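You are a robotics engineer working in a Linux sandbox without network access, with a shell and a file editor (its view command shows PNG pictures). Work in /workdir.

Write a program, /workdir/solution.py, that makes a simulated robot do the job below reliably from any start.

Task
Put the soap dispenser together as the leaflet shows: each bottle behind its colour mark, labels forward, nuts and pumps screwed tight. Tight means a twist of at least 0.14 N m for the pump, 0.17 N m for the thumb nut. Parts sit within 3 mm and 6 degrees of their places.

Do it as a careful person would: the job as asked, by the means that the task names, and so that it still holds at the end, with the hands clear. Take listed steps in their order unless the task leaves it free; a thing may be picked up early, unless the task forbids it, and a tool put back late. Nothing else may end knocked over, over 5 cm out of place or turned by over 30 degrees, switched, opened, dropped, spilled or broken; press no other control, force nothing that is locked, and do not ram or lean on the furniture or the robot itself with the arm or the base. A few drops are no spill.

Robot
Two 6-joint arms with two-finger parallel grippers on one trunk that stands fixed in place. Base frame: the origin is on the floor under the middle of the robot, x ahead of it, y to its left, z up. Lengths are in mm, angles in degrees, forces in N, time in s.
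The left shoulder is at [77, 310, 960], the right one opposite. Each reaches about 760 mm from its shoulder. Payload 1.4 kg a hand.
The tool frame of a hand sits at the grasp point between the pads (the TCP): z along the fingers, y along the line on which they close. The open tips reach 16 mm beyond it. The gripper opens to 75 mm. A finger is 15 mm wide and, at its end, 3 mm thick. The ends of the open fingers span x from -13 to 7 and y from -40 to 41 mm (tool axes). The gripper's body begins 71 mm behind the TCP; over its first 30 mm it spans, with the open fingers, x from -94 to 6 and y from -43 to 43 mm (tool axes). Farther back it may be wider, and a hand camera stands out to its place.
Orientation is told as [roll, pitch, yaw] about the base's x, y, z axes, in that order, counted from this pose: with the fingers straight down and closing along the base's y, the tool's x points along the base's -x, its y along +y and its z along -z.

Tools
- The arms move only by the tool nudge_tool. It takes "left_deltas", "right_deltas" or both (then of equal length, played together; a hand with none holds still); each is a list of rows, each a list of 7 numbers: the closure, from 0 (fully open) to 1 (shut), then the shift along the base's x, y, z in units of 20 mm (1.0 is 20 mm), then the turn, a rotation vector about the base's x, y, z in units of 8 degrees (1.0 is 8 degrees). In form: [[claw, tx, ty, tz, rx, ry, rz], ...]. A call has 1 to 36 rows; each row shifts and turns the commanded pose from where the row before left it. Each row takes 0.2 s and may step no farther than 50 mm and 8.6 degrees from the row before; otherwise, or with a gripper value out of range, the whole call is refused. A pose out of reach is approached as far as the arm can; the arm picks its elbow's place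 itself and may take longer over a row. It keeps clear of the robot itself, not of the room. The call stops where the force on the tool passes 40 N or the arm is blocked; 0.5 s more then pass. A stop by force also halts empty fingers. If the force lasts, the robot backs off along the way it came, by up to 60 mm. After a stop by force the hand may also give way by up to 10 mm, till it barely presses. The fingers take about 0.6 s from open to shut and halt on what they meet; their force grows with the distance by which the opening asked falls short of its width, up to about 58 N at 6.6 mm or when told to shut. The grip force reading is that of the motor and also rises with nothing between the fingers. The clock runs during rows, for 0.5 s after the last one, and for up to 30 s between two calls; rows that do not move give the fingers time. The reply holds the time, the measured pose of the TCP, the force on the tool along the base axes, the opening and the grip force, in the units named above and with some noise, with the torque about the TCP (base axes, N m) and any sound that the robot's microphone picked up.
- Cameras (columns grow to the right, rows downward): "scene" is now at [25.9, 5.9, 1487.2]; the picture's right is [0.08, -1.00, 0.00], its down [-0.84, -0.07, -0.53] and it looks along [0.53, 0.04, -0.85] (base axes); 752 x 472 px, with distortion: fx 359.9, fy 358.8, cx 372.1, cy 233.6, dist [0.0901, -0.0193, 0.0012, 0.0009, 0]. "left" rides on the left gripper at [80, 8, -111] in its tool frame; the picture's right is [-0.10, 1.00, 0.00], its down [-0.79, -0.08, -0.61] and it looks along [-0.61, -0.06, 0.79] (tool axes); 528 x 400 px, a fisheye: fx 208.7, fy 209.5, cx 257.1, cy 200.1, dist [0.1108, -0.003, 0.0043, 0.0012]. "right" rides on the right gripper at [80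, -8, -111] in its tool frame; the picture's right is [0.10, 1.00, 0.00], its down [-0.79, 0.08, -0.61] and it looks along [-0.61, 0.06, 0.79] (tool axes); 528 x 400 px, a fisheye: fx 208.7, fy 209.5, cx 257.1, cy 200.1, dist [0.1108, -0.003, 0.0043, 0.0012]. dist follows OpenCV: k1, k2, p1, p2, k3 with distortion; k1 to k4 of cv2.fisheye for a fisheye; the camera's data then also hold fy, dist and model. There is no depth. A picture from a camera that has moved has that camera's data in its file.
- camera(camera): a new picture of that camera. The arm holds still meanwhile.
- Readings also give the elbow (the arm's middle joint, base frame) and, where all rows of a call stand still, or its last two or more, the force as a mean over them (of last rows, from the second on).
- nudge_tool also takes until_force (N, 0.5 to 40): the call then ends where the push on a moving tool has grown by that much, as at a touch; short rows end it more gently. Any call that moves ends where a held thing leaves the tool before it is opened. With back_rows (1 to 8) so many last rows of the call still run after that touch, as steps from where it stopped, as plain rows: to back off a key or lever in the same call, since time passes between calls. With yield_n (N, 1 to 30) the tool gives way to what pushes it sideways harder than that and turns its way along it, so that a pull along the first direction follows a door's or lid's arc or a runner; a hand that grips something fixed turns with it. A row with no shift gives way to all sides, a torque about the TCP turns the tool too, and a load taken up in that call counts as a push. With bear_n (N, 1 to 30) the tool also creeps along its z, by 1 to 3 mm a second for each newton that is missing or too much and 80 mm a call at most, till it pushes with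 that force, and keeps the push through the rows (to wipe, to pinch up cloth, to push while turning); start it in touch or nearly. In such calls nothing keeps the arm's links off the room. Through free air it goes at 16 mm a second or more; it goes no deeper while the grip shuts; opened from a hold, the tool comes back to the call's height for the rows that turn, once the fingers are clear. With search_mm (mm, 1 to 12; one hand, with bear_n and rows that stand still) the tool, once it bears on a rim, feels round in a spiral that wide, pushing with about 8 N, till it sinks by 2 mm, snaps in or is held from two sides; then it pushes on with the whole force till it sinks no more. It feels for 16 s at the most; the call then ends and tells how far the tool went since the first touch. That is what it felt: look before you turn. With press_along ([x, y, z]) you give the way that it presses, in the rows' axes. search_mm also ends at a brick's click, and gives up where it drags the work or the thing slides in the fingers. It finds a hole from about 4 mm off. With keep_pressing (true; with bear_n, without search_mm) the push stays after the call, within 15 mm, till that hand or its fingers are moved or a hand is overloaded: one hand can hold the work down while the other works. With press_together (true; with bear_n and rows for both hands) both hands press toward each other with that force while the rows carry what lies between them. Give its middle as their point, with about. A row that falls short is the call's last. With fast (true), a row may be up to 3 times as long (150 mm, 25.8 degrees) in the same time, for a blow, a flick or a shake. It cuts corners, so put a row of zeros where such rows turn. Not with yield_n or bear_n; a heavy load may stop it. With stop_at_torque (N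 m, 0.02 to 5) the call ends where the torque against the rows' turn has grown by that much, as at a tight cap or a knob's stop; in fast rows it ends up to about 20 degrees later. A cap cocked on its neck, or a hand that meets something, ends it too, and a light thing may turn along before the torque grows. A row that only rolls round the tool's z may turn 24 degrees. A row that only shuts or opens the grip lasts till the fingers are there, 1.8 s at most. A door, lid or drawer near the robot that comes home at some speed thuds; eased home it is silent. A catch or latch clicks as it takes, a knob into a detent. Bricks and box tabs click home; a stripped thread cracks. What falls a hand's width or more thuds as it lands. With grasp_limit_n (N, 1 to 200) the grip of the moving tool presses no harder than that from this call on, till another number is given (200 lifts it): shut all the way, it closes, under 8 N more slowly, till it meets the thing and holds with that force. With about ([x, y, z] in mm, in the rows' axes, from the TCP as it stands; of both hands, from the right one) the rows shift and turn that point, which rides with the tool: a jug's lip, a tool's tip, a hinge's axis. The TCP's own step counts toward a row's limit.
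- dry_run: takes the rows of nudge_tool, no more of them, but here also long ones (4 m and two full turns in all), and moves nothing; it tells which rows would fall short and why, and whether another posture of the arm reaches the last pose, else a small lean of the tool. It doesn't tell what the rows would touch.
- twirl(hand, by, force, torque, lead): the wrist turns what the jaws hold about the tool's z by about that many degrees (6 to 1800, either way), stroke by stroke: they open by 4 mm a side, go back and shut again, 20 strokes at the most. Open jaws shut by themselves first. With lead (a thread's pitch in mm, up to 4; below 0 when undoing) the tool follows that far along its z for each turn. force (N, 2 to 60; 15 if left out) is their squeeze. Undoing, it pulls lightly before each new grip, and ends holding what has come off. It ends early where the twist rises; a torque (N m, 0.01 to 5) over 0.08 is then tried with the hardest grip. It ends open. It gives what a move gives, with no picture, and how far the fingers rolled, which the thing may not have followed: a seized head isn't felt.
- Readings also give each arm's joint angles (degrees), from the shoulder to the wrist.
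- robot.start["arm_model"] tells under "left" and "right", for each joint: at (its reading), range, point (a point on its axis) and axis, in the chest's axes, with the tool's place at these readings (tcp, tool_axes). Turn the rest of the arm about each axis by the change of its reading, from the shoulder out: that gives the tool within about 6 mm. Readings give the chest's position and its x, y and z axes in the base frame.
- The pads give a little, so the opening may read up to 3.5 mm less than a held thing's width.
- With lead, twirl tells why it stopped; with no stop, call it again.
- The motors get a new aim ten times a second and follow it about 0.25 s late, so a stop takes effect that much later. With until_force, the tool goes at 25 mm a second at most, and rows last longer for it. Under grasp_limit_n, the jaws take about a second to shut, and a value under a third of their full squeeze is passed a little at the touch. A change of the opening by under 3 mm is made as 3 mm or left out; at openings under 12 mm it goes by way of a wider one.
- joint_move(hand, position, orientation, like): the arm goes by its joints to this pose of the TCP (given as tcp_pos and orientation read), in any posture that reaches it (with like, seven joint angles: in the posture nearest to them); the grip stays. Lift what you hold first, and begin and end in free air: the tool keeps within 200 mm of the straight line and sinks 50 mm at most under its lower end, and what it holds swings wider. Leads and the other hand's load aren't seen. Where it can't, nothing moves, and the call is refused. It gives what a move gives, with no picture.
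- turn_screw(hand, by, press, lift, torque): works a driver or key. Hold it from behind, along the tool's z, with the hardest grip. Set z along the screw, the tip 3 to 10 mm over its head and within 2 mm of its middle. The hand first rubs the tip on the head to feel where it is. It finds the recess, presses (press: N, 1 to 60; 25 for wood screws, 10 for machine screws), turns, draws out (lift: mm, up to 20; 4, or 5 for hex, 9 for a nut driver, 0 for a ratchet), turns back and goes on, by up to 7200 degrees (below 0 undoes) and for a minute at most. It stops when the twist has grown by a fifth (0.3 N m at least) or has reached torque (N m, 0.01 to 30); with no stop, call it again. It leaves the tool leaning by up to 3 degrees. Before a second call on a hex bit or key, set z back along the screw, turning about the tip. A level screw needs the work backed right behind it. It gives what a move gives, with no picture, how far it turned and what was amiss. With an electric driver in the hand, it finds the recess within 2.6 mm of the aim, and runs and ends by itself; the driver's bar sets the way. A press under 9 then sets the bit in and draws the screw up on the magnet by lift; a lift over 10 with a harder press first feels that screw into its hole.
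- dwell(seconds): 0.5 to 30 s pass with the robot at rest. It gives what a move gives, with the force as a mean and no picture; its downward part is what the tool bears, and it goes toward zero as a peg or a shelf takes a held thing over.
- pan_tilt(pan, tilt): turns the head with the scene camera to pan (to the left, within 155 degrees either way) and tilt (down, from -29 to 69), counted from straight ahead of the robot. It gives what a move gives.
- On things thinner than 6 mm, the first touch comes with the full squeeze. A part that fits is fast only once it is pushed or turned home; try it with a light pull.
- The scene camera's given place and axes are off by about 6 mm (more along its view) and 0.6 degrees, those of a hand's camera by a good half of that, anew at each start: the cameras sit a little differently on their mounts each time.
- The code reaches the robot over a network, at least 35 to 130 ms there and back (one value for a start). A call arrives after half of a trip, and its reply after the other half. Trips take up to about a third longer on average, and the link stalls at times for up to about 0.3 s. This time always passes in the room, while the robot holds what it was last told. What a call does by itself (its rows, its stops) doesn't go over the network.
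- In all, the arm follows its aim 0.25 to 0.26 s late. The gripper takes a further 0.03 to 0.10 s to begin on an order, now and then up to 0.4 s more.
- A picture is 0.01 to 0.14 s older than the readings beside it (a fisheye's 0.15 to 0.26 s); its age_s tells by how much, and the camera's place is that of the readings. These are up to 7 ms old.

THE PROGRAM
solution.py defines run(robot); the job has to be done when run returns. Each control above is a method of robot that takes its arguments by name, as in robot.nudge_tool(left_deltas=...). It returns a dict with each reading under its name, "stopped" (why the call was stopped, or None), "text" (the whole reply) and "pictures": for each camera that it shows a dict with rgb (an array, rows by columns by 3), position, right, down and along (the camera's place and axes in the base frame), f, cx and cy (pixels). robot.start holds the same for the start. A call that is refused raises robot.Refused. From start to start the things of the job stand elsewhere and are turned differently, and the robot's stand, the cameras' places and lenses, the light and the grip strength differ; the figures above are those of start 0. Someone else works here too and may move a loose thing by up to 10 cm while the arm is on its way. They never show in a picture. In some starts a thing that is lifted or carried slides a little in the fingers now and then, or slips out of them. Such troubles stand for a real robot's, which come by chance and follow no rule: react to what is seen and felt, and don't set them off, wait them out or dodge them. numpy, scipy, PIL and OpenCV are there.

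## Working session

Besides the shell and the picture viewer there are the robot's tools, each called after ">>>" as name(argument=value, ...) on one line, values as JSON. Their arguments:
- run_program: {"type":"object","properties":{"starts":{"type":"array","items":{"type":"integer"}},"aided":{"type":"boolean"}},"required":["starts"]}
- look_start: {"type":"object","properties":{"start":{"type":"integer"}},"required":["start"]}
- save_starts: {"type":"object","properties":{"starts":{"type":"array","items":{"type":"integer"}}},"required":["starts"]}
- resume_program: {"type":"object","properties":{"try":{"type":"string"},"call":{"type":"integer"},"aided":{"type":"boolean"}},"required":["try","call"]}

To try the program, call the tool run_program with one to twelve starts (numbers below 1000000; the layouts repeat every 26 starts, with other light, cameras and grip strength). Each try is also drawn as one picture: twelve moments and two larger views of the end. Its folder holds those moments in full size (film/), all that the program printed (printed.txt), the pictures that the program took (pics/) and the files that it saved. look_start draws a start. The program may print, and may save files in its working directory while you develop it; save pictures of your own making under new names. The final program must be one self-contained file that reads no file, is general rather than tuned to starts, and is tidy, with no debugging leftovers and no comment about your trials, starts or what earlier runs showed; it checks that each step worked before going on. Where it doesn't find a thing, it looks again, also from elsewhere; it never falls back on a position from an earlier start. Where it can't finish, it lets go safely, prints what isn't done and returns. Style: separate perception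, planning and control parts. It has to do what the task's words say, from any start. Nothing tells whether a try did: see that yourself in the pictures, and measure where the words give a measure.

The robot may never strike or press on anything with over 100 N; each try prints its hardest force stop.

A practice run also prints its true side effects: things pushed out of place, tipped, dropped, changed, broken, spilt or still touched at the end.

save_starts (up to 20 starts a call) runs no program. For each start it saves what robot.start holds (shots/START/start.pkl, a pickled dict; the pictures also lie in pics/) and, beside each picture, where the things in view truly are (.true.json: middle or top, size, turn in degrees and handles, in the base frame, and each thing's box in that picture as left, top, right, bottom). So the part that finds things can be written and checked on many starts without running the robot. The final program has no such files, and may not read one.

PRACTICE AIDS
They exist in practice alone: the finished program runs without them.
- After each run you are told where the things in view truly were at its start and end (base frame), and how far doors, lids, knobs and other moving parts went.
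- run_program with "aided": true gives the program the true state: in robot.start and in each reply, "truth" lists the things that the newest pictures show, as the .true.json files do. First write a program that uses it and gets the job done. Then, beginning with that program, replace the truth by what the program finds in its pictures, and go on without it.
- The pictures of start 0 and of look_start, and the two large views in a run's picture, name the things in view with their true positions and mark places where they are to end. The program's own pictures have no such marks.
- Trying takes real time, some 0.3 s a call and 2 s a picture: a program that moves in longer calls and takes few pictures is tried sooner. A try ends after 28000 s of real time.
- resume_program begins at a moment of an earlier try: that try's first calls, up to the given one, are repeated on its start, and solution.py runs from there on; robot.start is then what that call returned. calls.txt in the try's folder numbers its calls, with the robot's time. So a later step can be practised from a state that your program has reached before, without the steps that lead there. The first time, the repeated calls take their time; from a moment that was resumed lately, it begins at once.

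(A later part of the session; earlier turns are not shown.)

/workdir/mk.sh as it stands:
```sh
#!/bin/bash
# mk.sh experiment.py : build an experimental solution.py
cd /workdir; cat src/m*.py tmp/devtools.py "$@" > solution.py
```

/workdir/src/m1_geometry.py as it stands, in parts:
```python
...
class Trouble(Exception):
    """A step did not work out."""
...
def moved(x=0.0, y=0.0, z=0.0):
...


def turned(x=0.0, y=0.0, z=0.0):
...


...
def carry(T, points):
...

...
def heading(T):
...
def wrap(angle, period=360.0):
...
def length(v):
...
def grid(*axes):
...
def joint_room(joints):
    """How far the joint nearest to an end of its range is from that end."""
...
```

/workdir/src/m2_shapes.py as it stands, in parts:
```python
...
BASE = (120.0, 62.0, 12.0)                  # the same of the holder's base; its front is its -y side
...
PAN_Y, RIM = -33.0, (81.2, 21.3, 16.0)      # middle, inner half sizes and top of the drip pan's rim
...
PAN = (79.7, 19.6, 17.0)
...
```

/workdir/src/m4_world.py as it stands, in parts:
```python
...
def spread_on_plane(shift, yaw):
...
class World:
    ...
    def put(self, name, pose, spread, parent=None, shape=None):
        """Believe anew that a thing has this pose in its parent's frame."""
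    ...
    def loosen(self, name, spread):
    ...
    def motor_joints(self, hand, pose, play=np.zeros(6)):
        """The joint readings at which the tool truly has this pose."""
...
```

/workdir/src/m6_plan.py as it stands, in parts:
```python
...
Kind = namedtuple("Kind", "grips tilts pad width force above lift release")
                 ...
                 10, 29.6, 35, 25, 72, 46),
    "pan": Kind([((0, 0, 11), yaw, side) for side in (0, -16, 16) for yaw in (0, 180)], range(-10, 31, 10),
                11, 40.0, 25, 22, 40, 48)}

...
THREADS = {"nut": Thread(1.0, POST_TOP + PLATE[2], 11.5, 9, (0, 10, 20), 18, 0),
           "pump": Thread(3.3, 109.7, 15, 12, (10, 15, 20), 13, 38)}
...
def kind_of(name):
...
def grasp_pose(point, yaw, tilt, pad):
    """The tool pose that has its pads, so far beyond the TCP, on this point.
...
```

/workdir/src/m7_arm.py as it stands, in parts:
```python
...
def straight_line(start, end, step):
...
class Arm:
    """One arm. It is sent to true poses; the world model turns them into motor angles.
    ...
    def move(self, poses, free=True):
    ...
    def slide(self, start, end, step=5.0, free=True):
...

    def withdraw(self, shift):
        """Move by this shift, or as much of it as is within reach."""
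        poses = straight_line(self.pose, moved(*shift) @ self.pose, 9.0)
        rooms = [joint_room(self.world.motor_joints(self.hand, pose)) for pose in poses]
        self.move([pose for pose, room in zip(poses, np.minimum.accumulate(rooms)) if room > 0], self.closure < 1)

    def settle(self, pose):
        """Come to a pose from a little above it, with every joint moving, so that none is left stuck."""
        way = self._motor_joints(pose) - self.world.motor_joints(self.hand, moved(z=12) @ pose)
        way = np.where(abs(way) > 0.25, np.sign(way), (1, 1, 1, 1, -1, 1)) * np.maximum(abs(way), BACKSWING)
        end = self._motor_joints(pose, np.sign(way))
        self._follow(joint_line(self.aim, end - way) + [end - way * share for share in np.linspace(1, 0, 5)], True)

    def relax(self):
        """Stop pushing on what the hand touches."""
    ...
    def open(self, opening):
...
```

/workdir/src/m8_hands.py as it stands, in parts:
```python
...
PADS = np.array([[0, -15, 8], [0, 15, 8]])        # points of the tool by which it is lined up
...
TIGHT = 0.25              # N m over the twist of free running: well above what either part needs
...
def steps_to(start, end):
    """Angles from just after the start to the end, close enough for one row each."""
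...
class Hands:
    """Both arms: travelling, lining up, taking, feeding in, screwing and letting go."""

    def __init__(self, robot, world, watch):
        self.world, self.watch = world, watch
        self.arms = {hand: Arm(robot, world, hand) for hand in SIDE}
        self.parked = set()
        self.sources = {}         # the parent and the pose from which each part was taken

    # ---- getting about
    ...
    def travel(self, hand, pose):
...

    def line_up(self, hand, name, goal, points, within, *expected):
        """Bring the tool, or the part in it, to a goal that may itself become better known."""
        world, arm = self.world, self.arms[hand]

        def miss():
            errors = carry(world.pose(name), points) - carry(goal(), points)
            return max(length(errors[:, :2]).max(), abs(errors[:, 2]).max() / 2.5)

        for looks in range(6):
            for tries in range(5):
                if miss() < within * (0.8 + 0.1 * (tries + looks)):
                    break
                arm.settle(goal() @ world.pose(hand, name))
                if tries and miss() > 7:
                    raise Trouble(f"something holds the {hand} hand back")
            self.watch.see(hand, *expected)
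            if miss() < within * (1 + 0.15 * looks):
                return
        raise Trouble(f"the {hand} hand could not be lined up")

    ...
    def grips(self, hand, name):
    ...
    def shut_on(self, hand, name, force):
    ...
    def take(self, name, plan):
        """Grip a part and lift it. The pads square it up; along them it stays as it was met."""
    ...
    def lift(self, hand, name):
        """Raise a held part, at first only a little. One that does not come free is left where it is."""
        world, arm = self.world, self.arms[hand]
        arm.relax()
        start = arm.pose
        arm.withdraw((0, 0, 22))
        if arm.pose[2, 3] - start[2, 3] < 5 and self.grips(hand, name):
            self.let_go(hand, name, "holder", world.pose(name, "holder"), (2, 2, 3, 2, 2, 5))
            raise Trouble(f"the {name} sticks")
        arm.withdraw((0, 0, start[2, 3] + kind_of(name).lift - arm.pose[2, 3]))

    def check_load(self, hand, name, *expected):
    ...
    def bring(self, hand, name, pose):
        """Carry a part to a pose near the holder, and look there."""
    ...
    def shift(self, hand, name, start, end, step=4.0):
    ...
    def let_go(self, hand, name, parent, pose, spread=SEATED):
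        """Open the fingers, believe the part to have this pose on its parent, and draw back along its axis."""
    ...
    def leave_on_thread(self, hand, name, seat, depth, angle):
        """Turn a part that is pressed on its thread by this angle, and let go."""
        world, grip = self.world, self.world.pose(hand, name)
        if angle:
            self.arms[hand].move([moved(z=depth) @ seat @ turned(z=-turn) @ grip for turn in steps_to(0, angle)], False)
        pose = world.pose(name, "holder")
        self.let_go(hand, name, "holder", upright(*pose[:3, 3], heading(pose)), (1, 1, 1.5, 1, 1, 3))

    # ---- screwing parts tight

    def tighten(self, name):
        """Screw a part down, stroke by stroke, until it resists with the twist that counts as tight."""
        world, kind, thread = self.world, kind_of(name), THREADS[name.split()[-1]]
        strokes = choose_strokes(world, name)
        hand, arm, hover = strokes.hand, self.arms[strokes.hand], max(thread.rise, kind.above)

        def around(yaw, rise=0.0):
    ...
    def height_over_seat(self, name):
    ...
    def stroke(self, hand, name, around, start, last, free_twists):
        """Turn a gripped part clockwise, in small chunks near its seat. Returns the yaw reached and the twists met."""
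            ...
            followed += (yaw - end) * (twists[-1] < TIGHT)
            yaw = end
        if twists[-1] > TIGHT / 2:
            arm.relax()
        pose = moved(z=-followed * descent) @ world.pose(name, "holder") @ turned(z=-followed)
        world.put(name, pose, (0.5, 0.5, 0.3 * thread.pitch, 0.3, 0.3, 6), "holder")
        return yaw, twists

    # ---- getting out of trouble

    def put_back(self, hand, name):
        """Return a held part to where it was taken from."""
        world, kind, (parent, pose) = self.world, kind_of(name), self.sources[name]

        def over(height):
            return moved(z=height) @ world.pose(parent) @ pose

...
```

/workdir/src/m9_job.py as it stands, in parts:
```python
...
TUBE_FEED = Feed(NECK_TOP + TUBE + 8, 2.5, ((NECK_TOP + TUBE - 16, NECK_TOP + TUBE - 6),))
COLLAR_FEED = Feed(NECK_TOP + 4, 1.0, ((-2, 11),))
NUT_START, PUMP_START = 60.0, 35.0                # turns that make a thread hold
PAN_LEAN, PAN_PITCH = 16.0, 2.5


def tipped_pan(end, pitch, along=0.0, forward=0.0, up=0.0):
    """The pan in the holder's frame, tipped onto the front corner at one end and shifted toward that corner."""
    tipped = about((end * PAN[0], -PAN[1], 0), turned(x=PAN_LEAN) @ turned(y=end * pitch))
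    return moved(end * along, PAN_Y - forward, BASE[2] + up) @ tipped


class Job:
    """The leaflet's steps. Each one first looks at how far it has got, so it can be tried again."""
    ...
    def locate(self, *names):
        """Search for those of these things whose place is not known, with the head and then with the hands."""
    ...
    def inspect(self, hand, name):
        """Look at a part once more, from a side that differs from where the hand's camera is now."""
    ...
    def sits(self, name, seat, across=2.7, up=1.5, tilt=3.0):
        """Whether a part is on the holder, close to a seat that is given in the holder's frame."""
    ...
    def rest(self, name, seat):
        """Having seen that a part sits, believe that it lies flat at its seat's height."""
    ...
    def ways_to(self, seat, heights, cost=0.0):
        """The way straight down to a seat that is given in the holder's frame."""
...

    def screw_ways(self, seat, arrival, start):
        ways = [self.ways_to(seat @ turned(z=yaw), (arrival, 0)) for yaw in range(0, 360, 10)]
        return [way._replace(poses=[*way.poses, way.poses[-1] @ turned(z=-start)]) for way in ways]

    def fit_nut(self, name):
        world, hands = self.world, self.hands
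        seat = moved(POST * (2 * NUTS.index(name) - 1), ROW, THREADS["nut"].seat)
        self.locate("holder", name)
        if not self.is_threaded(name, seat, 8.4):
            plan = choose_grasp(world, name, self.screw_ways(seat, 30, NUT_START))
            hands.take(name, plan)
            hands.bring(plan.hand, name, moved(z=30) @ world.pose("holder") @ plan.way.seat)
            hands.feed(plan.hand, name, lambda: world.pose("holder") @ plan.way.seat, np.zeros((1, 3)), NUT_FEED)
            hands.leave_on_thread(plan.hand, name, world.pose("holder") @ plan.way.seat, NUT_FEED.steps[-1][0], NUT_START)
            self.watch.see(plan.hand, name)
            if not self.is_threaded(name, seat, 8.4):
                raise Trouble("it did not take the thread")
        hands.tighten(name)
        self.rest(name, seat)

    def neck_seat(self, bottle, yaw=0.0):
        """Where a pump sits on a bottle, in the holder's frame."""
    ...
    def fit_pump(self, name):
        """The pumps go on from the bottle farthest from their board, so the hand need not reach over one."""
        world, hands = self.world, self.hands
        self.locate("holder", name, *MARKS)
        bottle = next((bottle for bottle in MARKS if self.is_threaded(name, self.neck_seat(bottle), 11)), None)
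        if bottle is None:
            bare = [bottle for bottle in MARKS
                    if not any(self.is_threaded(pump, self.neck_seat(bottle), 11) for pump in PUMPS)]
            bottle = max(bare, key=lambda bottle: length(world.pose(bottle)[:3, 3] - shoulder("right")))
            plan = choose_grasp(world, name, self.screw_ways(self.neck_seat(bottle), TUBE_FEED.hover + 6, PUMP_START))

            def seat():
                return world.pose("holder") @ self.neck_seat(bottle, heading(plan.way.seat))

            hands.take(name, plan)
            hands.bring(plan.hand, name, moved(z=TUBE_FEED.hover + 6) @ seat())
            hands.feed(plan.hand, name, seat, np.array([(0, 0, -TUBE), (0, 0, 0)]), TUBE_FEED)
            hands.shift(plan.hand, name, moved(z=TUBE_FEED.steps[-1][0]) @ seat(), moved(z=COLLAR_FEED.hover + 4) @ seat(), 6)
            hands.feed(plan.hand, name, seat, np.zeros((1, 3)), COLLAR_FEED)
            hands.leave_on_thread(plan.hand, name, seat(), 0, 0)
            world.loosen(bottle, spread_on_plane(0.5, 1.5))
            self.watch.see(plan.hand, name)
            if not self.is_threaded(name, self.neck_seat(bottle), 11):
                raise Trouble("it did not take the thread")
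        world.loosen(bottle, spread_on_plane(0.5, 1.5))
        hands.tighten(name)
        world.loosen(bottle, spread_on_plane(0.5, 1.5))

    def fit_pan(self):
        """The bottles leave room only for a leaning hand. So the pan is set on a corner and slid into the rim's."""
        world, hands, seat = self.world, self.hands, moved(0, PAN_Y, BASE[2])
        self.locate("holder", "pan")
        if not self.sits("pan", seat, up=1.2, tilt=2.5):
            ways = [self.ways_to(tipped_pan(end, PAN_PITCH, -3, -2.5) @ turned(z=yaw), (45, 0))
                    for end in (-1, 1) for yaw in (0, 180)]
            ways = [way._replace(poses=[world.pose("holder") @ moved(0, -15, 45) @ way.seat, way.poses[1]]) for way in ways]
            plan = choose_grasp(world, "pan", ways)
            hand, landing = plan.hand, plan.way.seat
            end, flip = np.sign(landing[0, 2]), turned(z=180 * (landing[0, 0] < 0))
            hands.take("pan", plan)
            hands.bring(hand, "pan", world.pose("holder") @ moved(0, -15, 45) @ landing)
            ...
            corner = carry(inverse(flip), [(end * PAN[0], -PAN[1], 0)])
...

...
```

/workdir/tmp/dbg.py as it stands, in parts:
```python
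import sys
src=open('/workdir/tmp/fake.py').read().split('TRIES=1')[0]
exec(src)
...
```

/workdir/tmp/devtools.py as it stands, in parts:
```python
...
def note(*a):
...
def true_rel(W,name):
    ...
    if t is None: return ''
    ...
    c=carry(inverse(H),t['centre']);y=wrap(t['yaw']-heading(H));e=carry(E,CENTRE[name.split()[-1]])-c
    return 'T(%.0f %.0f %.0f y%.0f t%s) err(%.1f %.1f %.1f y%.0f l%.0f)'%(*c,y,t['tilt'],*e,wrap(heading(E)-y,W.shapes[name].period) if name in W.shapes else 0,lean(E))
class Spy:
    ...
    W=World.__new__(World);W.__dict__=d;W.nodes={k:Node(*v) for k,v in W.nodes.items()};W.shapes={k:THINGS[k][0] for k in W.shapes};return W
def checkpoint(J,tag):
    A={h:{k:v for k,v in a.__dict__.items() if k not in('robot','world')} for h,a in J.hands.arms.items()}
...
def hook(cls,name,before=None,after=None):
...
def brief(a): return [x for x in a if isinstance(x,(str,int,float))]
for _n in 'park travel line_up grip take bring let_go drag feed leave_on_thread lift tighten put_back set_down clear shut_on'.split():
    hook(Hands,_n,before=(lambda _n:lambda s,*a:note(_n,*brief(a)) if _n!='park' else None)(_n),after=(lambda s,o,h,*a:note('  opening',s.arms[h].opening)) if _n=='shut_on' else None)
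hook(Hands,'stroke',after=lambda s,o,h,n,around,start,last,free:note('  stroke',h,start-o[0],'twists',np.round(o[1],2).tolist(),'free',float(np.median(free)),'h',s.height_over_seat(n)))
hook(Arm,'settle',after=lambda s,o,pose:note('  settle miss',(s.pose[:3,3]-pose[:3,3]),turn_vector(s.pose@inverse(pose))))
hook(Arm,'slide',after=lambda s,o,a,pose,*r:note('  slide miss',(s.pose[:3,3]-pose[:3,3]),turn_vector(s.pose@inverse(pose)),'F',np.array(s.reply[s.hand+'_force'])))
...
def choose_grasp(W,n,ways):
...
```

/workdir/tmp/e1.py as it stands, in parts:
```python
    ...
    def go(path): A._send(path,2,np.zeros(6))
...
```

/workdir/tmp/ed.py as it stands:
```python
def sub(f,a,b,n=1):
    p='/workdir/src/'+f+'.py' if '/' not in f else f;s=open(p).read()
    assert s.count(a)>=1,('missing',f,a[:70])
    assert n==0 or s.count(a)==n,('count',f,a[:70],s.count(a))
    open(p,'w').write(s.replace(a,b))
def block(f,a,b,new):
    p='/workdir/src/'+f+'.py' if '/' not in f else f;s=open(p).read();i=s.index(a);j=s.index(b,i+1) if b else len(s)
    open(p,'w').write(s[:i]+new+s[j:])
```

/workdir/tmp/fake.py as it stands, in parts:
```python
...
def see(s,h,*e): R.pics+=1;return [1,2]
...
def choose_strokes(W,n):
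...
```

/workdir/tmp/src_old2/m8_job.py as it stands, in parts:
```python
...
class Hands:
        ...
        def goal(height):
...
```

View /workdir/tmp/a.png

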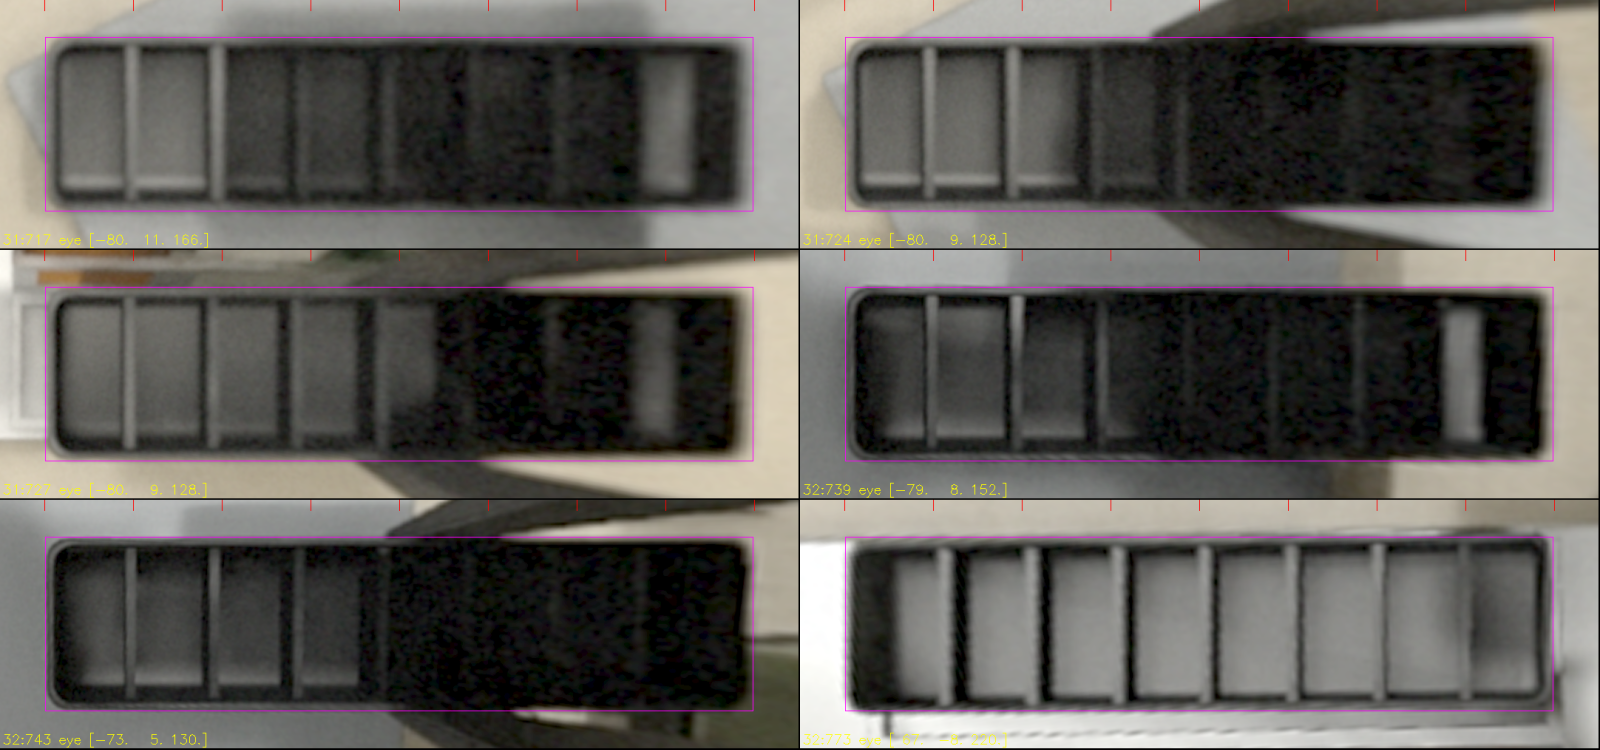

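```bash
cd /workdir && python3 - <<'EOF'
exec(open('/workdir/tmp/ed.py').read())
block('m7_arm','    def withdraw(','    def settle','''    def withdraw(self, shift):
        """Move by this shift, or as much of it as is within reach. Returns by how much the arm fell short of that."""
        poses = [self.pose, *straight_line(self.pose, moved(*shift) @ self.pose, 9.0)]
        rooms = [joint_room(self.world.motor_joints(self.hand, pose)) for pose in poses[1:]]
        poses = poses[:1 + (np.minimum.accumulate(rooms) > 0).sum()]
        self.move(poses[1:], free=self.closure < 1)
        return length(poses[-1][:3, 3] - self.pose[:3, 3])

''')
sub('m8_hands','''        start = arm.pose
        arm.withdraw((0, 0, 22))
        if arm.pose[2, 3] - start[2, 3] < 5 and self.grips(hand, name):
''','''        height = arm.pose[2, 3] + kind_of(name).lift
        if arm.withdraw((0, 0, 24)) > 18 and self.grips(hand, name):
''')
sub('m8_hands','''        arm.withdraw((0, 0, start[2, 3] + kind_of(name).lift - arm.pose[2, 3]))''','''        arm.withdraw((0, 0, height - arm.pose[2, 3]))''')
block('m8_hands','    # ---- screwing parts tight','    # ---- getting out of trouble','')
sub('m8_hands','"""Both arms: travelling, lining up, taking, feeding in, screwing and letting go."""','"""Both arms: travelling, lining up, taking, feeding in and letting go."""')
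sub('m8_hands','''    def line_up(self, hand, name, goal, points, within, *expected):
        """Bring the tool, or the part in it, to a goal that may itself become better known."""
        world, arm = self.world, self.arms[hand]

        def miss():
            errors = carry(world.pose(name), points) - carry(goal(), points)
            return max(length(errors[:, :2]).max(), abs(errors[:, 2]).max() / 2.5)

        for looks in range(6):
            for tries in range(5):
                if miss() < within * (0.8 + 0.1 * (tries + looks)):
                    break
                arm.settle(goal() @ world.pose(hand, name))
                if tries and miss() > 7:
                    raise Trouble(f"something holds the {hand} hand back")
            self.watch.see(hand, *expected)
            if miss() < within * (1 + 0.15 * looks):
                return
''','''    def miss(self, name, goal, points):
        errors = carry(self.world.pose(name), points) - carry(goal, points)
        return max(length(errors[:, :2]).max(), abs(errors[:, 2]).max() / 2)

    def close_in(self, hand, name, goal, points, within):
        """Bring the tool, or the part in it, to a goal by the arm's readings."""
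        for tries in range(5):
            if self.miss(name, goal, points) < within * (0.8 + 0.1 * tries):
                return
            self.arms[hand].settle(goal @ self.world.pose(hand, name))
            if tries and self.miss(name, goal, points) > 7:
                raise Trouble(f"something holds the {hand} hand back")

    def line_up(self, hand, name, goal, points, within, *expected):
        """The same under the hand's camera. The goal is a function, as the pictures make it better known."""
        for looks in range(6):
            self.close_in(hand, name, goal(), points, within * (1 + 0.12 * looks))
            self.watch.see(hand, *expected)
            if self.miss(name, goal(), points) < within * (1 + 0.15 * looks):
                return
''')
s=open('/workdir/src/m8_hands.py').read()
s=s.rstrip('\n')+'''


class Screwing:
    """Turns a nut or a pump that stands on its thread, stroke by stroke."""

    def __init__(self, hands, name):
        self.hands, self.world, self.name = hands, hands.world, name
        self.kind, self.thread = kind_of(name), THREADS[name.split()[-1]]
        self.hand, self.tilt, self.first, self.last = choose_strokes(self.world, name)
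        self.arm, self.hover = hands.arms[self.hand], max(self.thread.rise, self.kind.above)
        self.yaw = None           # of the hand, once it is at the part
        self.free_twists = [0.08]

    @property
    def height(self):
        """How far the part still is over its seat."""
        return self.world.pose(self.name, "holder")[2, 3] - self.thread.seat

    def _around(self, yaw, rise=0.0):
        point = self.world.pose(self.name)[:3, 3] + (0, 0, self.thread.grip + rise)
        return grasp_pose(point, yaw, self.tilt, self.thread.pad)

    def _grip_yaw(self, end, sense):
        """The yaw nearest to one end of the strokes at which a nozzle lies in the gap between the fingers."""
        if self.world.shapes[self.name].period == 1:
            return end
        off = wrap(sense * (heading(self.world.pose(self.name)) + 90 - end) - 75, 180) + 75
        return end + sense * max(0.0, off - 15)

    def _grip(self, yaw, force):
        hands, arm, rise = self.hands, self.arm, self.thread.rise
        if self.yaw is None:
            rise = self.hover
            arm.open(self.kind.release)
            hands.travel(self.hand, self._around(yaw, rise + 5))
            hands.watch.see(self.hand, self.name)
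        else:
            if rise:
                arm.slide(self._around(self.yaw), self._around(self.yaw, rise), 8)
            arm.move([self._around(turn, rise) for turn in steps_to(self.yaw, yaw)])
        if rise:
            hands.line_up(self.hand, self.hand, lambda: self._around(yaw, rise), PADS, 2.2, self.name)
            arm.slide(self._around(yaw, rise), self._around(yaw), 6)
        hands.close_in(self.hand, self.hand, self._around(yaw), PADS, 4)
        hands.shut_on(self.hand, self.name, force)
        self.yaw = yaw

    def _release(self):
        self.arm.relax()
        self.arm.open(self.kind.release)
        self.hands.watch.see(self.hand, self.name)

    def _believe_turned(self, angle, sunk, spread):
        pose = moved(z=-sunk) @ self.world.pose(self.name, "holder") @ turned(z=angle)
        self.world.put(self.name, pose, spread, "holder")

    def point(self, goal):
        """Turn the part backward, which leaves it at the start of its thread, until it has this yaw in the holder."""
        def lacking():
            return wrap(goal - heading(self.world.pose(self.name, "holder")) - 175) + 175

        for _ in range(5):
            if lacking() < 2:
                return
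            self._grip(self._grip_yaw(self.last, 1), 25)
            while lacking() > 2 and self.yaw < self.first - 2:
                end = min(self.first, self.yaw + (lacking() if lacking() < 20 else lacking() - 10))
                before = heading(self.arm.pose)
                self.arm.move([self._around(turn) for turn in steps_to(self.yaw, end)], free=False)
                self._believe_turned((heading(self.arm.pose) - before + 10) % 360 - 10, 0, (0.5, 0.5, 0.5, 0.5, 0.5, 2))
                self.hands.watch.see(self.hand, self.name)
                self.yaw = end + 1e-3
            self._release()

    def tighten(self):
        """Screw the part down until it resists with the twist that counts as tight."""
        force = 32.0
        for _ in range(int(16 / self.thread.pitch) + 6):
            self._grip(self._grip_yaw(self.first, -1), force)
            twists = self._stroke()
            self._release()
            if self.height < 1.2 and (twists > TIGHT).sum() > 1:
                self.arm.withdraw((0, 0, self.hover + 8))
                return
            if (twists > TIGHT / 2).sum() > 1:
                if force > 50:
                    break
                force += 10
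        raise Trouble(f"the {self.name} did not come tight")

    def _stroke(self):
        """Turn clockwise, in small chunks near the seat. Returns the twists met."""
        arm, thread, start = self.arm, self.thread, self.yaw
        descent = thread.pitch / 360
        free_run = (self.height - 0.7 - 0.4 * thread.pitch) / descent
        followed, twists = 0.0, np.zeros(0)
        while self.yaw > self.last + 2 and (twists > TIGHT).sum() < 2:
            left = free_run - (start - self.yaw)
            free = left > 2 * thread.chunk
            end = max(self.last, self.yaw - (min(90.0, left) if free else thread.chunk / (1 + 0.7 * (twists > TIGHT).any())))
            arm.move([self._around(turn, (turn - start) * descent - 1) for turn in steps_to(self.yaw, end)], free=False)
            twists = np.append(twists, arm.twist - np.median(self.free_twists))
            if free and twists[-1] < TIGHT:
                self.free_twists.append(arm.twist)
            followed += (self.yaw - end) * (twists[-1] < TIGHT)
            self.yaw = end
        self._believe_turned(-followed, followed * descent, (0.5, 0.5, 0.3 * thread.pitch, 0.3, 0.3, 6))
        return twists


'''
open('/workdir/src/m8_hands.py','w').write(s)
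sub('m9_job','NUT_START, PUMP_START = 60.0, 35.0                # turns that make a thread hold','''NUT_START = 60.0          # a turn that makes a nut's thread hold
NOZZLE_START = 2.0        # a pump is tight after two turns and this much more''')
sub('m9_job','        hands.tighten(name)\n        self.rest(name, seat)','        Screwing(hands, name).tighten()\n        self.rest(name, seat)')
sub('m9_job','''    def screw_ways(self, seat, arrival, start):
        ways = [self.ways_to(seat @ turned(z=yaw), (arrival, 0)) for yaw in range(0, 360, 10)]
        return [way._replace(poses=[*way.poses, way.poses[-1] @ turned(z=-start)]) for way in ways]

''','')
sub('m9_job','''            plan = choose_grasp(world, name, self.screw_ways(seat, 30, NUT_START))
''','''            ways = [self.ways_to(seat @ turned(z=yaw), (30, 0)) for yaw in range(0, 360, 10)]
            ways = [way._replace(poses=[*way.poses, way.poses[-1] @ turned(z=-NUT_START)]) for way in ways]
            plan = choose_grasp(world, name, ways)
''')
sub('m9_job','''            plan = choose_grasp(world, name, self.screw_ways(self.neck_seat(bottle), TUBE_FEED.hover + 6, PUMP_START))
''','''            plan = choose_grasp(world, name, [self.ways_to(self.neck_seat(bottle, -yaw), (TUBE_FEED.hover + 6, 0), yaw / 60)
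                                              for yaw in range(10, 360, 10)])
''')
sub('m9_job','''                raise Trouble("it did not take the thread")
        world.loosen(bottle, spread_on_plane(0.5, 1.5))
        hands.tighten(name)
''','''                raise Trouble("it does not stand on the neck")
        screwing = Screwing(hands, name)
        if screwing.height > 5.5:
            screwing.point(NOZZLE_START)
        world.loosen(bottle, spread_on_plane(0.5, 1.5))
        screwing.tighten()
''')
block('m9_job','    def fit_pan','    def check','''    def pan_lies_flat(self):
        if not self.sits("pan", moved(0, PAN_Y, BASE[2]), up=3, tilt=6):
            return False
        corners = carry(self.world.pose("pan", "holder"), grid([-1, 1], [-1, 1], [0]) * PAN)
        return corners[:, 2].max() < BASE[2] + 2.3

    def fit_pan(self):
        """The bottles leave room only for a leaning hand. So the pan is set down on a corner, slid against
        the rim's end, laid on its front edge, slid against the rim's front, and let go."""
        world, hands = self.world, self.hands
        self.locate("holder", "pan")
        if self.pan_lies_flat():
            return
        ways = [self.ways_to(tipped_pan(end, *PAN_SLIDES[0][:3]) @ turned(z=yaw), (0,)) for end in (-1, 1) for yaw in (0, 180)]
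        ways = [way._replace(poses=[world.pose("holder") @ moved(0, -18, 45) @ way.seat, *way.poses]) for way in ways]
        plan = choose_grasp(world, "pan", ways)
        hand, landing = plan.hand, plan.way.seat
        end, flip = np.sign(landing[0, 2]), turned(z=180 * (landing[0, 0] < 0))

        def over(y, z):
            return world.pose("holder") @ moved(0, y, z) @ landing

        hands.take("pan", plan)
        hands.bring(hand, "pan", over(-18, 45))
        hands.shift(hand, "pan", over(-18, 45), over(-5, 18), 6)
        hands.line_up(hand, "pan", lambda: over(-1, 12), grid([-1, 1], [0], [0]) * PAN, 1.8, "pan", "holder")
        stops = [over(-1, 12), *(world.pose("holder") @ tipped_pan(end, *slide) @ flip for slide in PAN_SLIDES)]
        for a, b in zip(stops, stops[1:]):
            hands.shift(hand, "pan", a, b, 3)
        hands.check_load(hand, "pan")
        hands.let_go(hand, "pan", "holder", moved(0, PAN_Y, BASE[2] + 1) @ flip, (2, 2, 2, 4, 1.5, 1))
        self.watch.see(hand, "pan")
        self.inspect(hand, "pan")
        if not self.pan_lies_flat():
            raise Trouble("it does not lie in its rim")

''')
sub('m9_job','PAN_LEAN, PAN_PITCH = 16.0, 2.5\n','''PAN_LEAN = 16.0
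PAN_SLIDES = ((3.0, -5, -4, -6), (3.0, 10, -4, -7), (-1.0, 8, -4, -6), (-0.5, 6, 10, -7))    # arguments of tipped_pan
''')
sub('m6_plan','''Kind([((0, 0, 11), yaw, side) for side in (0, -16, 16) for yaw in (0, 180)], range(-10, 31, 10),
                11, 40.0''','''Kind([((0, 0, 12.5), yaw, side) for side in (0, -16, 16) for yaw in (0, 180)], range(-10, 31, 10),
                12, 40.0''')
p='/workdir/tmp/devtools.py'
sub(p,' tighten put_back',' put_back')
block(p,"hook(Hands,'stroke'","hook(Arm,'settle'","""hook(Screwing,'_stroke',after=lambda s,o:note('  stroke',s.hand,'to',s.yaw-s.last,'of',s.first-s.last,'twists',np.round(o,2).tolist(),'free',float(np.median(s.free_twists)),'h',s.height))
for _n in ('point','tighten'): hook(Screwing,_n,before=(lambda _n:lambda s,*a:note(_n,s.name,s.hand,s.tilt))(_n))
""")
sub(p,"'T(%.0f %.0f %.0f y%.0f t%s)","'T(%.1f %.1f %.0f y%.0f t%s)")
EOF
cat tmp/fake.py | head -60
```

```text
exec(open('/workdir/tmp/lib.py').read())
# planning-only harness: perfect arm, no vision
def truth_world(s):
    P=true_poses(truth(s));R={'pump 1':PUMPS[0],'pump 2':PUMPS[1],'pump 3':PUMPS[2],'nut 1':NUTS[0],'nut 2':NUTS[1]}
    return {R.get(k,k):T for k,T in P.items()}
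class Fake:
    Refused=KeyError
    def __init__(s,n): s.start=pickle.load(open(f'/workdir/shots/{n}/start.pkl','rb'));s.t=0;s.pics=0
    def pan_tilt(s,**k): pass
LOG=[];R=None;CUR=[None]
def _send(self,commands,rest,play,**o):
    R.t+=.2*(len(commands)+rest)+.7
    self.reply=dict(self.reply);w=self.reply[self.hand+'_gripper_width']=kind_of(CUR[0]).width if self.closure==1 else 75*(1-self.closure)
    self.world.arm_moved(self.hand,self.aim.copy(),play,w)
    self.reply[self.hand+'_wrist_torque']=[0,0,.5 if CUR[0] and CUR[0].split()[-1] in THREADS and J.world.parent(CUR[0])=='holder' and J.hands.height_over_seat(CUR[0])<.9 else .05]
    LOW[0]=min(LOW[0],joint_room(self.aim))
Arm._send=_send;LOW=[99]
_shut=Hands.shut_on
def shut_on(s,h,n,f): CUR[0]=n;_shut(s,h,n,f)
Hands.shut_on=shut_on
_st=Hands.start_thread
def st(s,h,n,seat,d,a):
    _st(s,h,n,seat,d,a);T=s.world.pose(n,'holder');T[2,3]=THREADS[n.split()[-1]].seat+6.7;s.world.put(n,T,SEATED,'holder')
Hands.start_thread=st
_lg=Hands.let_go
def lg(s,h,n,p,T,sp=SEATED):
    if n in('plate','pan'): T=moved(z=-1)@T
    _lg(s,h,n,p,T,sp)
Hands.let_go=lg
def see(s,h,*e): R.pics+=1;return [1,2]
Watch.see=see
def survey(s):
    if not s.world.shapes:
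        for k,T in P.items(): s.world.put(k,T,spread_on_plane(3,2),None,THINGS[k][0])
        for k in MARKS: s.labels[k]=np.array([5,-5,-5,-5.])
Watch.survey=survey
Job.check=lambda s:s.hands.park(*SIDE)
_cg=choose_grasp
def choose_grasp(W,n,ways):
    t=time.time();p=_cg(W,n,ways);k=kind_of(n);tools=[moved(z=z)@W.pose(n)@p.grasp for z in (max(k.lift,k.above+15),0)];t2=[T@p.square for T in p.way.poses]
    LOG.append('%s:%s%d[%d,%d%s]%s'%(n[:2]+n.split()[-1][:2],p.hand[0],lean(p.grasp)+.5,comfort(W,p.hand,tools,hand_points(k.width+18),W.solids()),comfort(W,p.hand,t2,hand_points(k.release),W.solids(n)),' COST' if p.way.cost else '','%.0fs'%(time.time()-t) if time.time()-t>4 else ''));return p
_cs=choose_strokes
def choose_strokes(W,n):
    p=_cs(W,n);LOG.append('(%s%d %d)'%(p.hand[0],p.tilt,p.first-p.last));return p
TRIES=1
for s in map(int,sys.argv[1:]):
    R=Fake(s);P=truth_world(s);J=Job(R);LOG.clear();LOW[0]=99;t=time.time();J.run()
    print(s,'sim %d pics %d cpu %d room %.1f'%(R.t,R.pics,time.time()-t,LOW[0]),*LOG,flush=True)
```

```bash
cd /workdir && export OMP_NUM_THREADS=1 && python3 - <<'EOF'
exec(open('/workdir/tmp/ed.py').read())
block('m8_hands','        for _ in range(5):\n            if lacking() < 2:','    def tighten','''        for _ in range(5):
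            if lacking() < 2:
                return
            self._grip(self._grip_yaw(self.last, 1), 25)
            while lacking() > 2 and self.yaw < self.first - 2:
                end = min(self.first, self.yaw + (lacking() if lacking() < 20 else lacking() - 10))
                before = heading(self.arm.pose)
                self.arm.move([self._around(turn) for turn in steps_to(self.yaw, end)], free=False)
                self._believe_turned(heading(self.arm.pose) - before, 0, (0.5, 0.5, 0.5, 0.5, 0.5, 2))
                self.hands.watch.see(self.hand, self.name)
                self.yaw = end
            if lacking() < 2:
                self._stroke()
                return self._release()
            self._release()

''')
p='/workdir/tmp/fake.py'
sub(p,"J.hands.height_over_seat(CUR[0])<.9","J.world.pose(CUR[0],'holder')[2,3]-THREADS[CUR[0].split()[-1]].seat<.9")
sub(p,"start_thread","leave_on_thread",0)
sub(p,"Arm._send=_send;","Arm._send=_send;Arm._restate_command=lambda s:0;")
sub('m9_job','def tipped_pan(end, pitch, along=0.0, forward=0.0, up=0.0):','def tipped_pan(end, pitch, along, forward, up):')
sub('m9_job','tipped_pan(end, *PAN_SLIDES[0][:3])','tipped_pan(end, *PAN_SLIDES[0][:3], 0)')
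EOF
(python3 tmp/fake.py 0 1 2 & python3 tmp/fake.py 3 4 5; wait) 2>&1 | cut -c1-330
cat > tmp/panonly.py <<'EOF'
TRIES=2
_steps=Job.steps
Job.steps=lambda s:_steps(s)[:2]+_steps(s)[-2:]
EOF
./mk.sh tmp/panonly.py
```

```text
The dispenser is put together.
0 sim 1583 pics 148 cpu 15 room 2.8 hoho:l0[0,0] grbo:l0[0,0] whbo:l0[0,0] orbo:l16[0,0] plpl:r20[0,0] finu:r40[-2,-2] (l0 240) senu:r0[0,0] (r0 240) fipu:r35[0,0 COST] (l10 230) sepu:r25[0,0 COST] (l10 230) thpu:r20[0,0 COST] (l10 230) papa:l0[0,-11]
The dispenser is put together.
3 sim 1708 pics 157 cpu 25 room 2.1 hoho:l0[0,0] grbo:l0[0,0] whbo:l0[0,0] orbo:l0[0,0] plpl:l0[0,0] finu:r0[0,0] (l0 245) senu:l40[-2,-2] (l0 240) fipu:r30[0,0 COST] (l10 230) sepu:r25[0,0 COST] (l10 230) thpu:r20[0,0 COST] (l10 230) papa:l0[0,-11]
The dispenser is put together.
1 sim 1589 pics 148 cpu 15 room 2.8 hoho:l0[0,0] grbo:l0[0,0] whbo:l8[0,0] orbo:l16[0,0] plpl:r20[0,0] finu:l30[-1,-1] (l0 240) senu:r0[0,0] (r0 240) fipu:r35[0,0 COST] (l10 230) sepu:r25[0,0 COST] (l10 230) thpu:r20[0,0 COST] (l10 230) papa:l0[0,-11]
The dispenser is put together.
4 sim 1618 pics 151 cpu 15 room 2.8 hoho:l0[0,0] grbo:l0[0,0] whbo:l16[0,0] orbo:l16[0,0] plpl:r20[0,0] finu:r0[0,0] (r0 240) senu:r40[-2,-2] (l0 240) fipu:r30[0,0 COST] (l10 230) sepu:r25[0,0 COST] (l10 230) thpu:r20[0,0 COST] (l10 230) papa:l10[0,-12]
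The dispenser is put together.
2 sim 1620 pics 152 cpu 15 room 2.9 hoho:l0[0,0] grbo:l0[0,0] whbo:l16[0,0] orbo:l16[0,0] plpl:l15[0,0] finu:l30[-1,-1] (l0 240) senu:r0[0,0] (l0 240) fipu:r40[0,0 COST] (l10 230) sepu:r20[0,0 COST] (l10 230) thpu:r20[0,-2 COST] (l10 230) papa:l0[0,-11]
The dispenser is put together.
5 sim 1664 pics 157 cpu 23 room 2.9 hoho:l0[0,0] grbo:l0[0,0] whbo:l0[0,0] orbo:l16[0,0] plpl:l0[0,0] finu:r0[0,0] (l0 240) senu:l30[-1,-1] (l0 240) fipu:r30[0,0 COST] (l10 230) sepu:r25[0,-1 COST] (l10 230) thpu:r20[0,0 COST] (l10 230) papa:l0[0,-11]
```

>>> run_program(starts=[26,27,31,32,38,39], aided=true)

```text
start 26: the program ran to its end; ended at 178 s after 64 calls; force stops 0; side effects: none; picture: runs/026_start26/film.png
truly, at the start (base frame, mm): dispenser holder middle [467.0, 77.0, 798.0], turned -64.0 degrees; shampoo refill bottle middle [546.0, 324.0, 806.0], turned -30.0 degrees; conditioner refill bottle middle [487.0, 420.0, 806.0], turned -119.0 degrees; body wash refill bottle middle [456.0, 303.0, 806.0], turned -143.0 degrees; lock plate middle [414.0, -154.0, 763.0], turned 6.0 degrees; drip pan middle [357.0, 403.0, 757.0], turned -83.0 degrees; pump middle [558.0, -134.0, 813.0], turned -84.0 degrees; pump middle [565.0, -204.0, 813.0], turned -84.0 degrees; pump middle [572.0, -274.0, 813.0], turned -84.0 degrees; thumb nut middle [373.0, -269.0, 756.0], turned -166.0 degrees; thumb nut middle [473.0, -277.0, 756.0], turned -61.0 degrees; note block middle [308.0, 585.0, 780.0], turned -86.0 degrees; bottle board middle [449.0, 390.0, 744.0], turned -83.0 degrees; steel cup middle [308.0, 680.0, 777.0], turned -90.0 degrees; green caddy middle [485.0, 630.0, 772.0], turned -90.0 degrees; pump board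 middle [456.0, -215.0, 780.0], turned -84.0 degrees
truly, at the end (base frame, mm): dispenser holder middle [361.0, 80.0, 798.0], turned -76.0 degrees; shampoo refill bottle middle [546.0, 324.0, 806.0], turned -30.0 degrees; conditioner refill bottle middle [487.0, 420.0, 806.0], turned -119.0 degrees; body wash refill bottle middle [456.0, 303.0, 806.0], turned -143.0 degrees; lock plate middle [414.0, -154.0, 763.0], turned 6.0 degrees; drip pan middle [329.0, 71.0, 760.0], turned 104.0 degrees; pump middle [558.0, -134.0, 813.0], turned -84.0 degrees; pump middle [565.0, -204.0, 813.0], turned -84.0 degrees; pump middle [572.0, -274.0, 813.0], turned -84.0 degrees; thumb nut middle [373.0, -269.0, 756.0], turned -166.0 degrees; thumb nut middle [473.0, -277.0, 756.0], turned -61.0 degrees; note block middle [308.0, 585.0, 780.0], turned -86.0 degrees; steel cup middle [308.0, 680.0, 777.0], turned -90.0 degrees; green caddy middle [485.0, 630.0, 772.0], turned -90.0 degrees; bottle board middle [449.0, 390.0, 744.0], turned -83.0 degrees
The dispenser is put together.

start 27: the program ran to its end; ended at 173 s after 60 calls; force stops 0; side effects: none; picture: runs/026_start27/film.png
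truly, at the start (base frame, mm): dispenser holder middle [429.0, 134.0, 798.0], turned -12.0 degrees; shampoo refill bottle middle [555.0, 401.0, 806.0], turned -81.0 degrees; conditioner refill bottle middle [479.0, 502.0, 806.0], turned -75.0 degrees; body wash refill bottle middle [444.0, 401.0, 806.0], turned -31.0 degrees; lock plate middle [413.0, -109.0, 763.0], turned 1.0 degrees; drip pan middle [351.0, 350.0, 757.0], turned 112.0 degrees; pump middle [559.0, -101.0, 813.0], turned -89.0 degrees; pump middle [560.0, -171.0, 813.0], turned -89.0 degrees; pump middle [561.0, -241.0, 813.0], turned -89.0 degrees; thumb nut middle [351.0, -220.0, 756.0], turned -89.0 degrees; thumb nut middle [480.0, -223.0, 756.0], turned 111.0 degrees; note block middle [308.0, 635.0, 780.0], turned -86.0 degrees; bottle board middle [443.0, 439.0, 744.0], turned -81.0 degrees; steel cup middle [308.0, 730.0, 777.0], turned -90.0 degrees; green caddy middle [485.0, 680.0, 772.0], turned -90.0 degrees; pump board middle [450.0, -173.0, 780.0], turned -89.0 degrees
truly, at the end (base frame, mm): dispenser holder middle [377.0, 86.0, 798.0], turned -73.0 degrees; shampoo refill bottle middle [555.0, 401.0, 806.0], turned -81.0 degrees; conditioner refill bottle middle [479.0, 502.0, 806.0], turned -75.0 degrees; body wash refill bottle middle [444.0, 401.0, 806.0], turned -31.0 degrees; lock plate middle [413.0, -109.0, 763.0], turned 1.0 degrees; drip pan middle [345.0, 76.0, 760.0], turned 107.0 degrees; pump middle [559.0, -101.0, 813.0], turned -89.0 degrees; pump middle [560.0, -171.0, 813.0], turned -89.0 degrees; pump middle [561.0, -241.0, 813.0], turned -89.0 degrees; thumb nut middle [351.0, -220.0, 756.0], turned -89.0 degrees; thumb nut middle [480.0, -223.0, 756.0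], turned 111.0 degrees; note block middle [308.0, 635.0, 780.0], turned -86.0 degrees; steel cup middle [308.0, 730.0, 777.0], turned -90.0 degrees; bottle board middle [443.0, 439.0, 744.0], turned -81.0 degrees; green caddy middle [485.0, 680.0, 772.0], turned -90.0 degrees
The dispenser is put together.

start 31: the program ran to its end; ended at 186 s after 64 calls; force stops 0; side effects: none; picture: runs/026_start31/film.png
truly, at the start (base frame, mm): dispenser holder middle [374.0, 150.0, 798.0], turned 18.0 degrees; shampoo refill bottle middle [505.0, 444.0, 806.0], turned -87.0 degrees; conditioner refill bottle middle [452.0, 530.0, 806.0], turned -151.0 degrees; body wash refill bottle middle [405.0, 422.0, 806.0], turned -152.0 degrees; lock plate middle [355.0, -71.0, 763.0], turned 1.0 degrees; drip pan middle [290.0, 454.0, 757.0], turned 67.0 degrees; pump middle [500.0, -64.0, 813.0], turned -89.0 degrees; pump middle [501.0, -134.0, 813.0], turned -89.0 degrees; pump middle [503.0, -204.0, 813.0], turned -89.0 degrees; thumb nut middle [293.0, -182.0, 756.0], turned -89.0 degrees; thumb nut middle [393.0, -189.0, 756.0], turned 67.0 degrees; note block middle [258.0, 685.0, 780.0], turned -86.0 degrees; bottle board middle [397.0, 493.0, 744.0], turned -87.0 degrees; steel cup middle [258.0, 780.0, 777.0], turned -90.0 degrees; green caddy middle [435.0, 730.0, 772.0], turned -90.0 degrees; pump board middle [392.0, -135.0, 780.0], turned -89.0 degrees
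truly, at the end (base frame, mm): dispenser holder middle [340.0, 104.0, 798.0], turned 7.0 degrees; shampoo refill bottle middle [505.0, 444.0, 806.0], turned -87.0 degrees; conditioner refill bottle middle [452.0, 530.0, 806.0], turned -151.0 degrees; body wash refill bottle middle [405.0, 422.0, 806.0], turned -152.0 degrees; lock plate middle [355.0, -71.0, 763.0], turned 1.0 degrees; drip pan middle [343.0, 71.0, 760.0], turned 7.0 degrees; pump middle [500.0, -64.0, 813.0], turned -89.0 degrees; pump middle [501.0, -134.0, 813.0], turned -89.0 degrees; pump middle [503.0, -204.0, 813.0], turned -89.0 degrees; thumb nut middle [293.0, -182.0, 756.0], turned -89.0 degrees; thumb nut middle [393.0, -189.0, 756.0], turned 67.0 degrees; note block middle [258.0, 685.0, 780.0], turned -86.0 degrees; steel cup middle [258.0, 780.0, 777.0], turned -90.0 degrees; bottle board middle [397.0, 493.0, 744.0], turned -87.0 degrees; green caddy middle [435.0, 730.0, 772.0], turned -90.0 degrees
The dispenser is put together.

start 32: the program ran to its end; ended at 223 s after 77 calls; force stops 0; side effects: none; picture: runs/026_start32/film.png
truly, at the start (base frame, mm): dispenser holder middle [444.0, 137.0, 798.0], turned 175.0 degrees; shampoo refill bottle middle [487.0, 295.0, 806.0], turned -91.0 degrees; conditioner refill bottle middle [445.0, 406.0, 806.0], turned -91.0 degrees; body wash refill bottle middle [382.0, 297.0, 806.0], turned -91.0 degrees; lock plate middle [362.0, -69.0, 763.0], turned 5.0 degrees; drip pan middle [293.0, 418.0, 757.0], turned -89.0 degrees; pump middle [507.0, -53.0, 813.0], turned -85.0 degrees; pump middle [513.0, -122.0, 813.0], turned -85.0 degrees; pump middle [518.0, -192.0, 813.0], turned -85.0 degrees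; thumb nut middle [344.0, -194.0, 756.0], turned -162.0 degrees; thumb nut middle [387.0, -178.0, 756.0], turned -85.0 degrees; bottle board middle [383.0, 352.0, 744.0], turned -91.0 degrees; pump board middle [404.0, -131.0, 780.0], turned -85.0 degrees; leaflet middle [728.0, 148.0, 873.0], turned -79.0 degrees; note block middle [258.0, 585.0, 780.0], turned -86.0 degrees
truly, at the end (base frame, mm): dispenser holder middle [377.0, 119.0, 798.0], turned 174.0 degrees; shampoo refill bottle middle [487.0, 295.0, 806.0], turned -91.0 degrees; conditioner refill bottle middle [445.0, 406.0, 806.0], turned -91.0 degrees; body wash refill bottle middle [382.0, 297.0, 806.0], turned -91.0 degrees; lock plate middle [362.0, -69.0, 763.0], turned 5.0 degrees; drip pan middle [381.0, 151.0, 763.0], turned 174.0 degrees; pump middle [507.0, -53.0, 813.0], turned -85.0 degrees; pump middle [513.0, -122.0, 813.0], turned -85.0 degrees; pump middle [518.0, -192.0, 813.0], turned -85.0 degrees; thumb nut middle [344.0, -194.0, 756.0], turned -162.0 degrees; thumb nut middle [387.0, -178.0, 756.0], turned -85.0 degrees; note block middle [258.0, 585.0, 780.0], turned -86.0 degrees; steel cup middle [258.0, 680.0, 777.0], turned -90.0 degrees; green caddy middle [435.0, 630.0, 772.0], turned -90.0 degrees; bottle board middle [383.0, 352.0, 744.0], turned -91.0 degrees
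Could not put the drip pan in: it does not lie in its rim.
Could not put the drip pan in: the fingers did not close on the pan.
Not done: put the drip pan in; check the dispenser

start 38: the program ran to its end; ended at 191 s after 66 calls; force stops 0; side effects: none; picture: runs/026_start38/film.png
truly, at the start (base frame, mm): dispenser holder middle [410.0, 159.0, 798.0], turned -172.0 degrees; shampoo refill bottle middle [485.0, 312.0, 806.0], turned -64.0 degrees; conditioner refill bottle middle [448.0, 441.0, 806.0], turned -91.0 degrees; body wash refill bottle middle [387.0, 332.0, 806.0], turned -91.0 degrees; lock plate middle [340.0, -114.0, 763.0], turned 5.0 degrees; drip pan middle [325.0, 458.0, 757.0], turned -38.0 degrees; pump middle [485.0, -97.0, 813.0], turned -85.0 degrees; pump middle [490.0, -167.0, 813.0], turned -85.0 degrees; pump middle [496.0, -237.0, 813.0], turned -85.0 degrees; thumb nut middle [305.0, -231.0, 756.0], turned 72.0 degrees; thumb nut middle [401.0, -221.0, 756.0], turned 79.0 degrees; note block middle [258.0, 585.0, 780.0], turned -86.0 degrees; bottle board middle [388.0, 387.0, 744.0], turned -91.0 degrees; steel cup middle [258.0, 680.0, 777.0], turned -90.0 degrees; green caddy middle [435.0, 630.0, 772.0], turned -90.0 degrees; pump board middle [381.0, -176.0, 780.0], turned -85.0 degrees
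truly, at the end (base frame, mm): dispenser holder middle [366.0, 115.0, 798.0], turned -170.0 degrees; shampoo refill bottle middle [485.0, 312.0, 806.0], turned -64.0 degrees; conditioner refill bottle middle [448.0, 441.0, 806.0], turned -91.0 degrees; body wash refill bottle middle [387.0, 332.0, 806.0], turned -91.0 degrees; lock plate middle [340.0, -114.0, 763.0], turned 5.0 degrees; drip pan middle [359.0, 148.0, 760.0], turned -170.0 degrees; pump middle [485.0, -97.0, 813.0], turned -85.0 degrees; pump middle [490.0, -167.0, 813.0], turned -85.0 degrees; pump middle [496.0, -237.0, 813.0], turned -85.0 degrees; thumb nut middle [305.0, -231.0, 756.0], turned 72.0 degrees; thumb nut middle [401.0, -221.0, 756.0], turned 79.0 degrees; note block middle [258.0, 585.0, 780.0], turned -86.0 degrees; steel cup middle [258.0, 680.0, 777.0], turned -90.0 degrees; green caddy middle [435.0, 630.0, 772.0], turned -90.0 degrees; bottle board middle [388.0, 387.0, 744.0], turned -91.0 degrees
The dispenser is put together.

start 39: the program ran to its end; ended at 183 s after 62 calls; force stops 0; side effects: none; picture: runs/026_start39/film.png
truly, at the start (base frame, mm): dispenser holder middle [343.0, 135.0, 798.0], turned -28.0 degrees; shampoo refill bottle middle [484.0, 363.0, 806.0], turned -144.0 degrees; conditioner refill bottle middle [449.0, 453.0, 806.0], turned -89.0 degrees; body wash refill bottle middle [391.0, 342.0, 806.0], turned -89.0 degrees; lock plate middle [364.0, -80.0, 763.0], turned 2.0 degrees; drip pan middle [320.0, 417.0, 757.0], turned -85.0 degrees; pump middle [509.0, -70.0, 813.0], turned -88.0 degrees; pump middle [511.0, -140.0, 813.0], turned -88.0 degrees; pump middle [514.0, -210.0, 813.0], turned -88.0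 degrees; thumb nut middle [336.0, -174.0, 756.0], turned 60.0 degrees; thumb nut middle [383.0, -189.0, 756.0], turned -88.0 degrees; pump board middle [402.0, -143.0, 780.0], turned -88.0 degrees; bottle board middle [390.0, 397.0, 744.0], turned -89.0 degrees; note block middle [258.0, 585.0, 780.0], turned -86.0 degrees
truly, at the end (base frame, mm): dispenser holder middle [346.0, 88.0, 798.0], turned -22.0 degrees; shampoo refill bottle middle [484.0, 363.0, 806.0], turned -144.0 degrees; conditioner refill bottle middle [449.0, 453.0, 806.0], turned -89.0 degrees; body wash refill bottle middle [391.0, 342.0, 806.0], turned -89.0 degrees; lock plate middle [364.0, -80.0, 763.0], turned 2.0 degrees; drip pan middle [335.0, 57.0, 760.0], turned 158.0 degrees; pump middle [509.0, -70.0, 813.0], turned -88.0 degrees; pump middle [511.0, -140.0, 813.0], turned -88.0 degrees; pump middle [514.0, -210.0, 813.0], turned -88.0 degrees; thumb nut middle [336.0, -174.0, 756.0], turned 60.0 degrees; thumb nut middle [383.0, -189.0, 756.0], turned -88.0 degrees; note block middle [258.0, 585.0, 780.0], turned -86.0 degrees; steel cup middle [258.0, 680.0, 777.0], turned -90.0 degrees; green caddy middle [435.0, 630.0, 772.0], turned -90.0 degrees; bottle board middle [390.0, 397.0, 744.0], turned -89.0 degrees
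The dispenser is put together.
```

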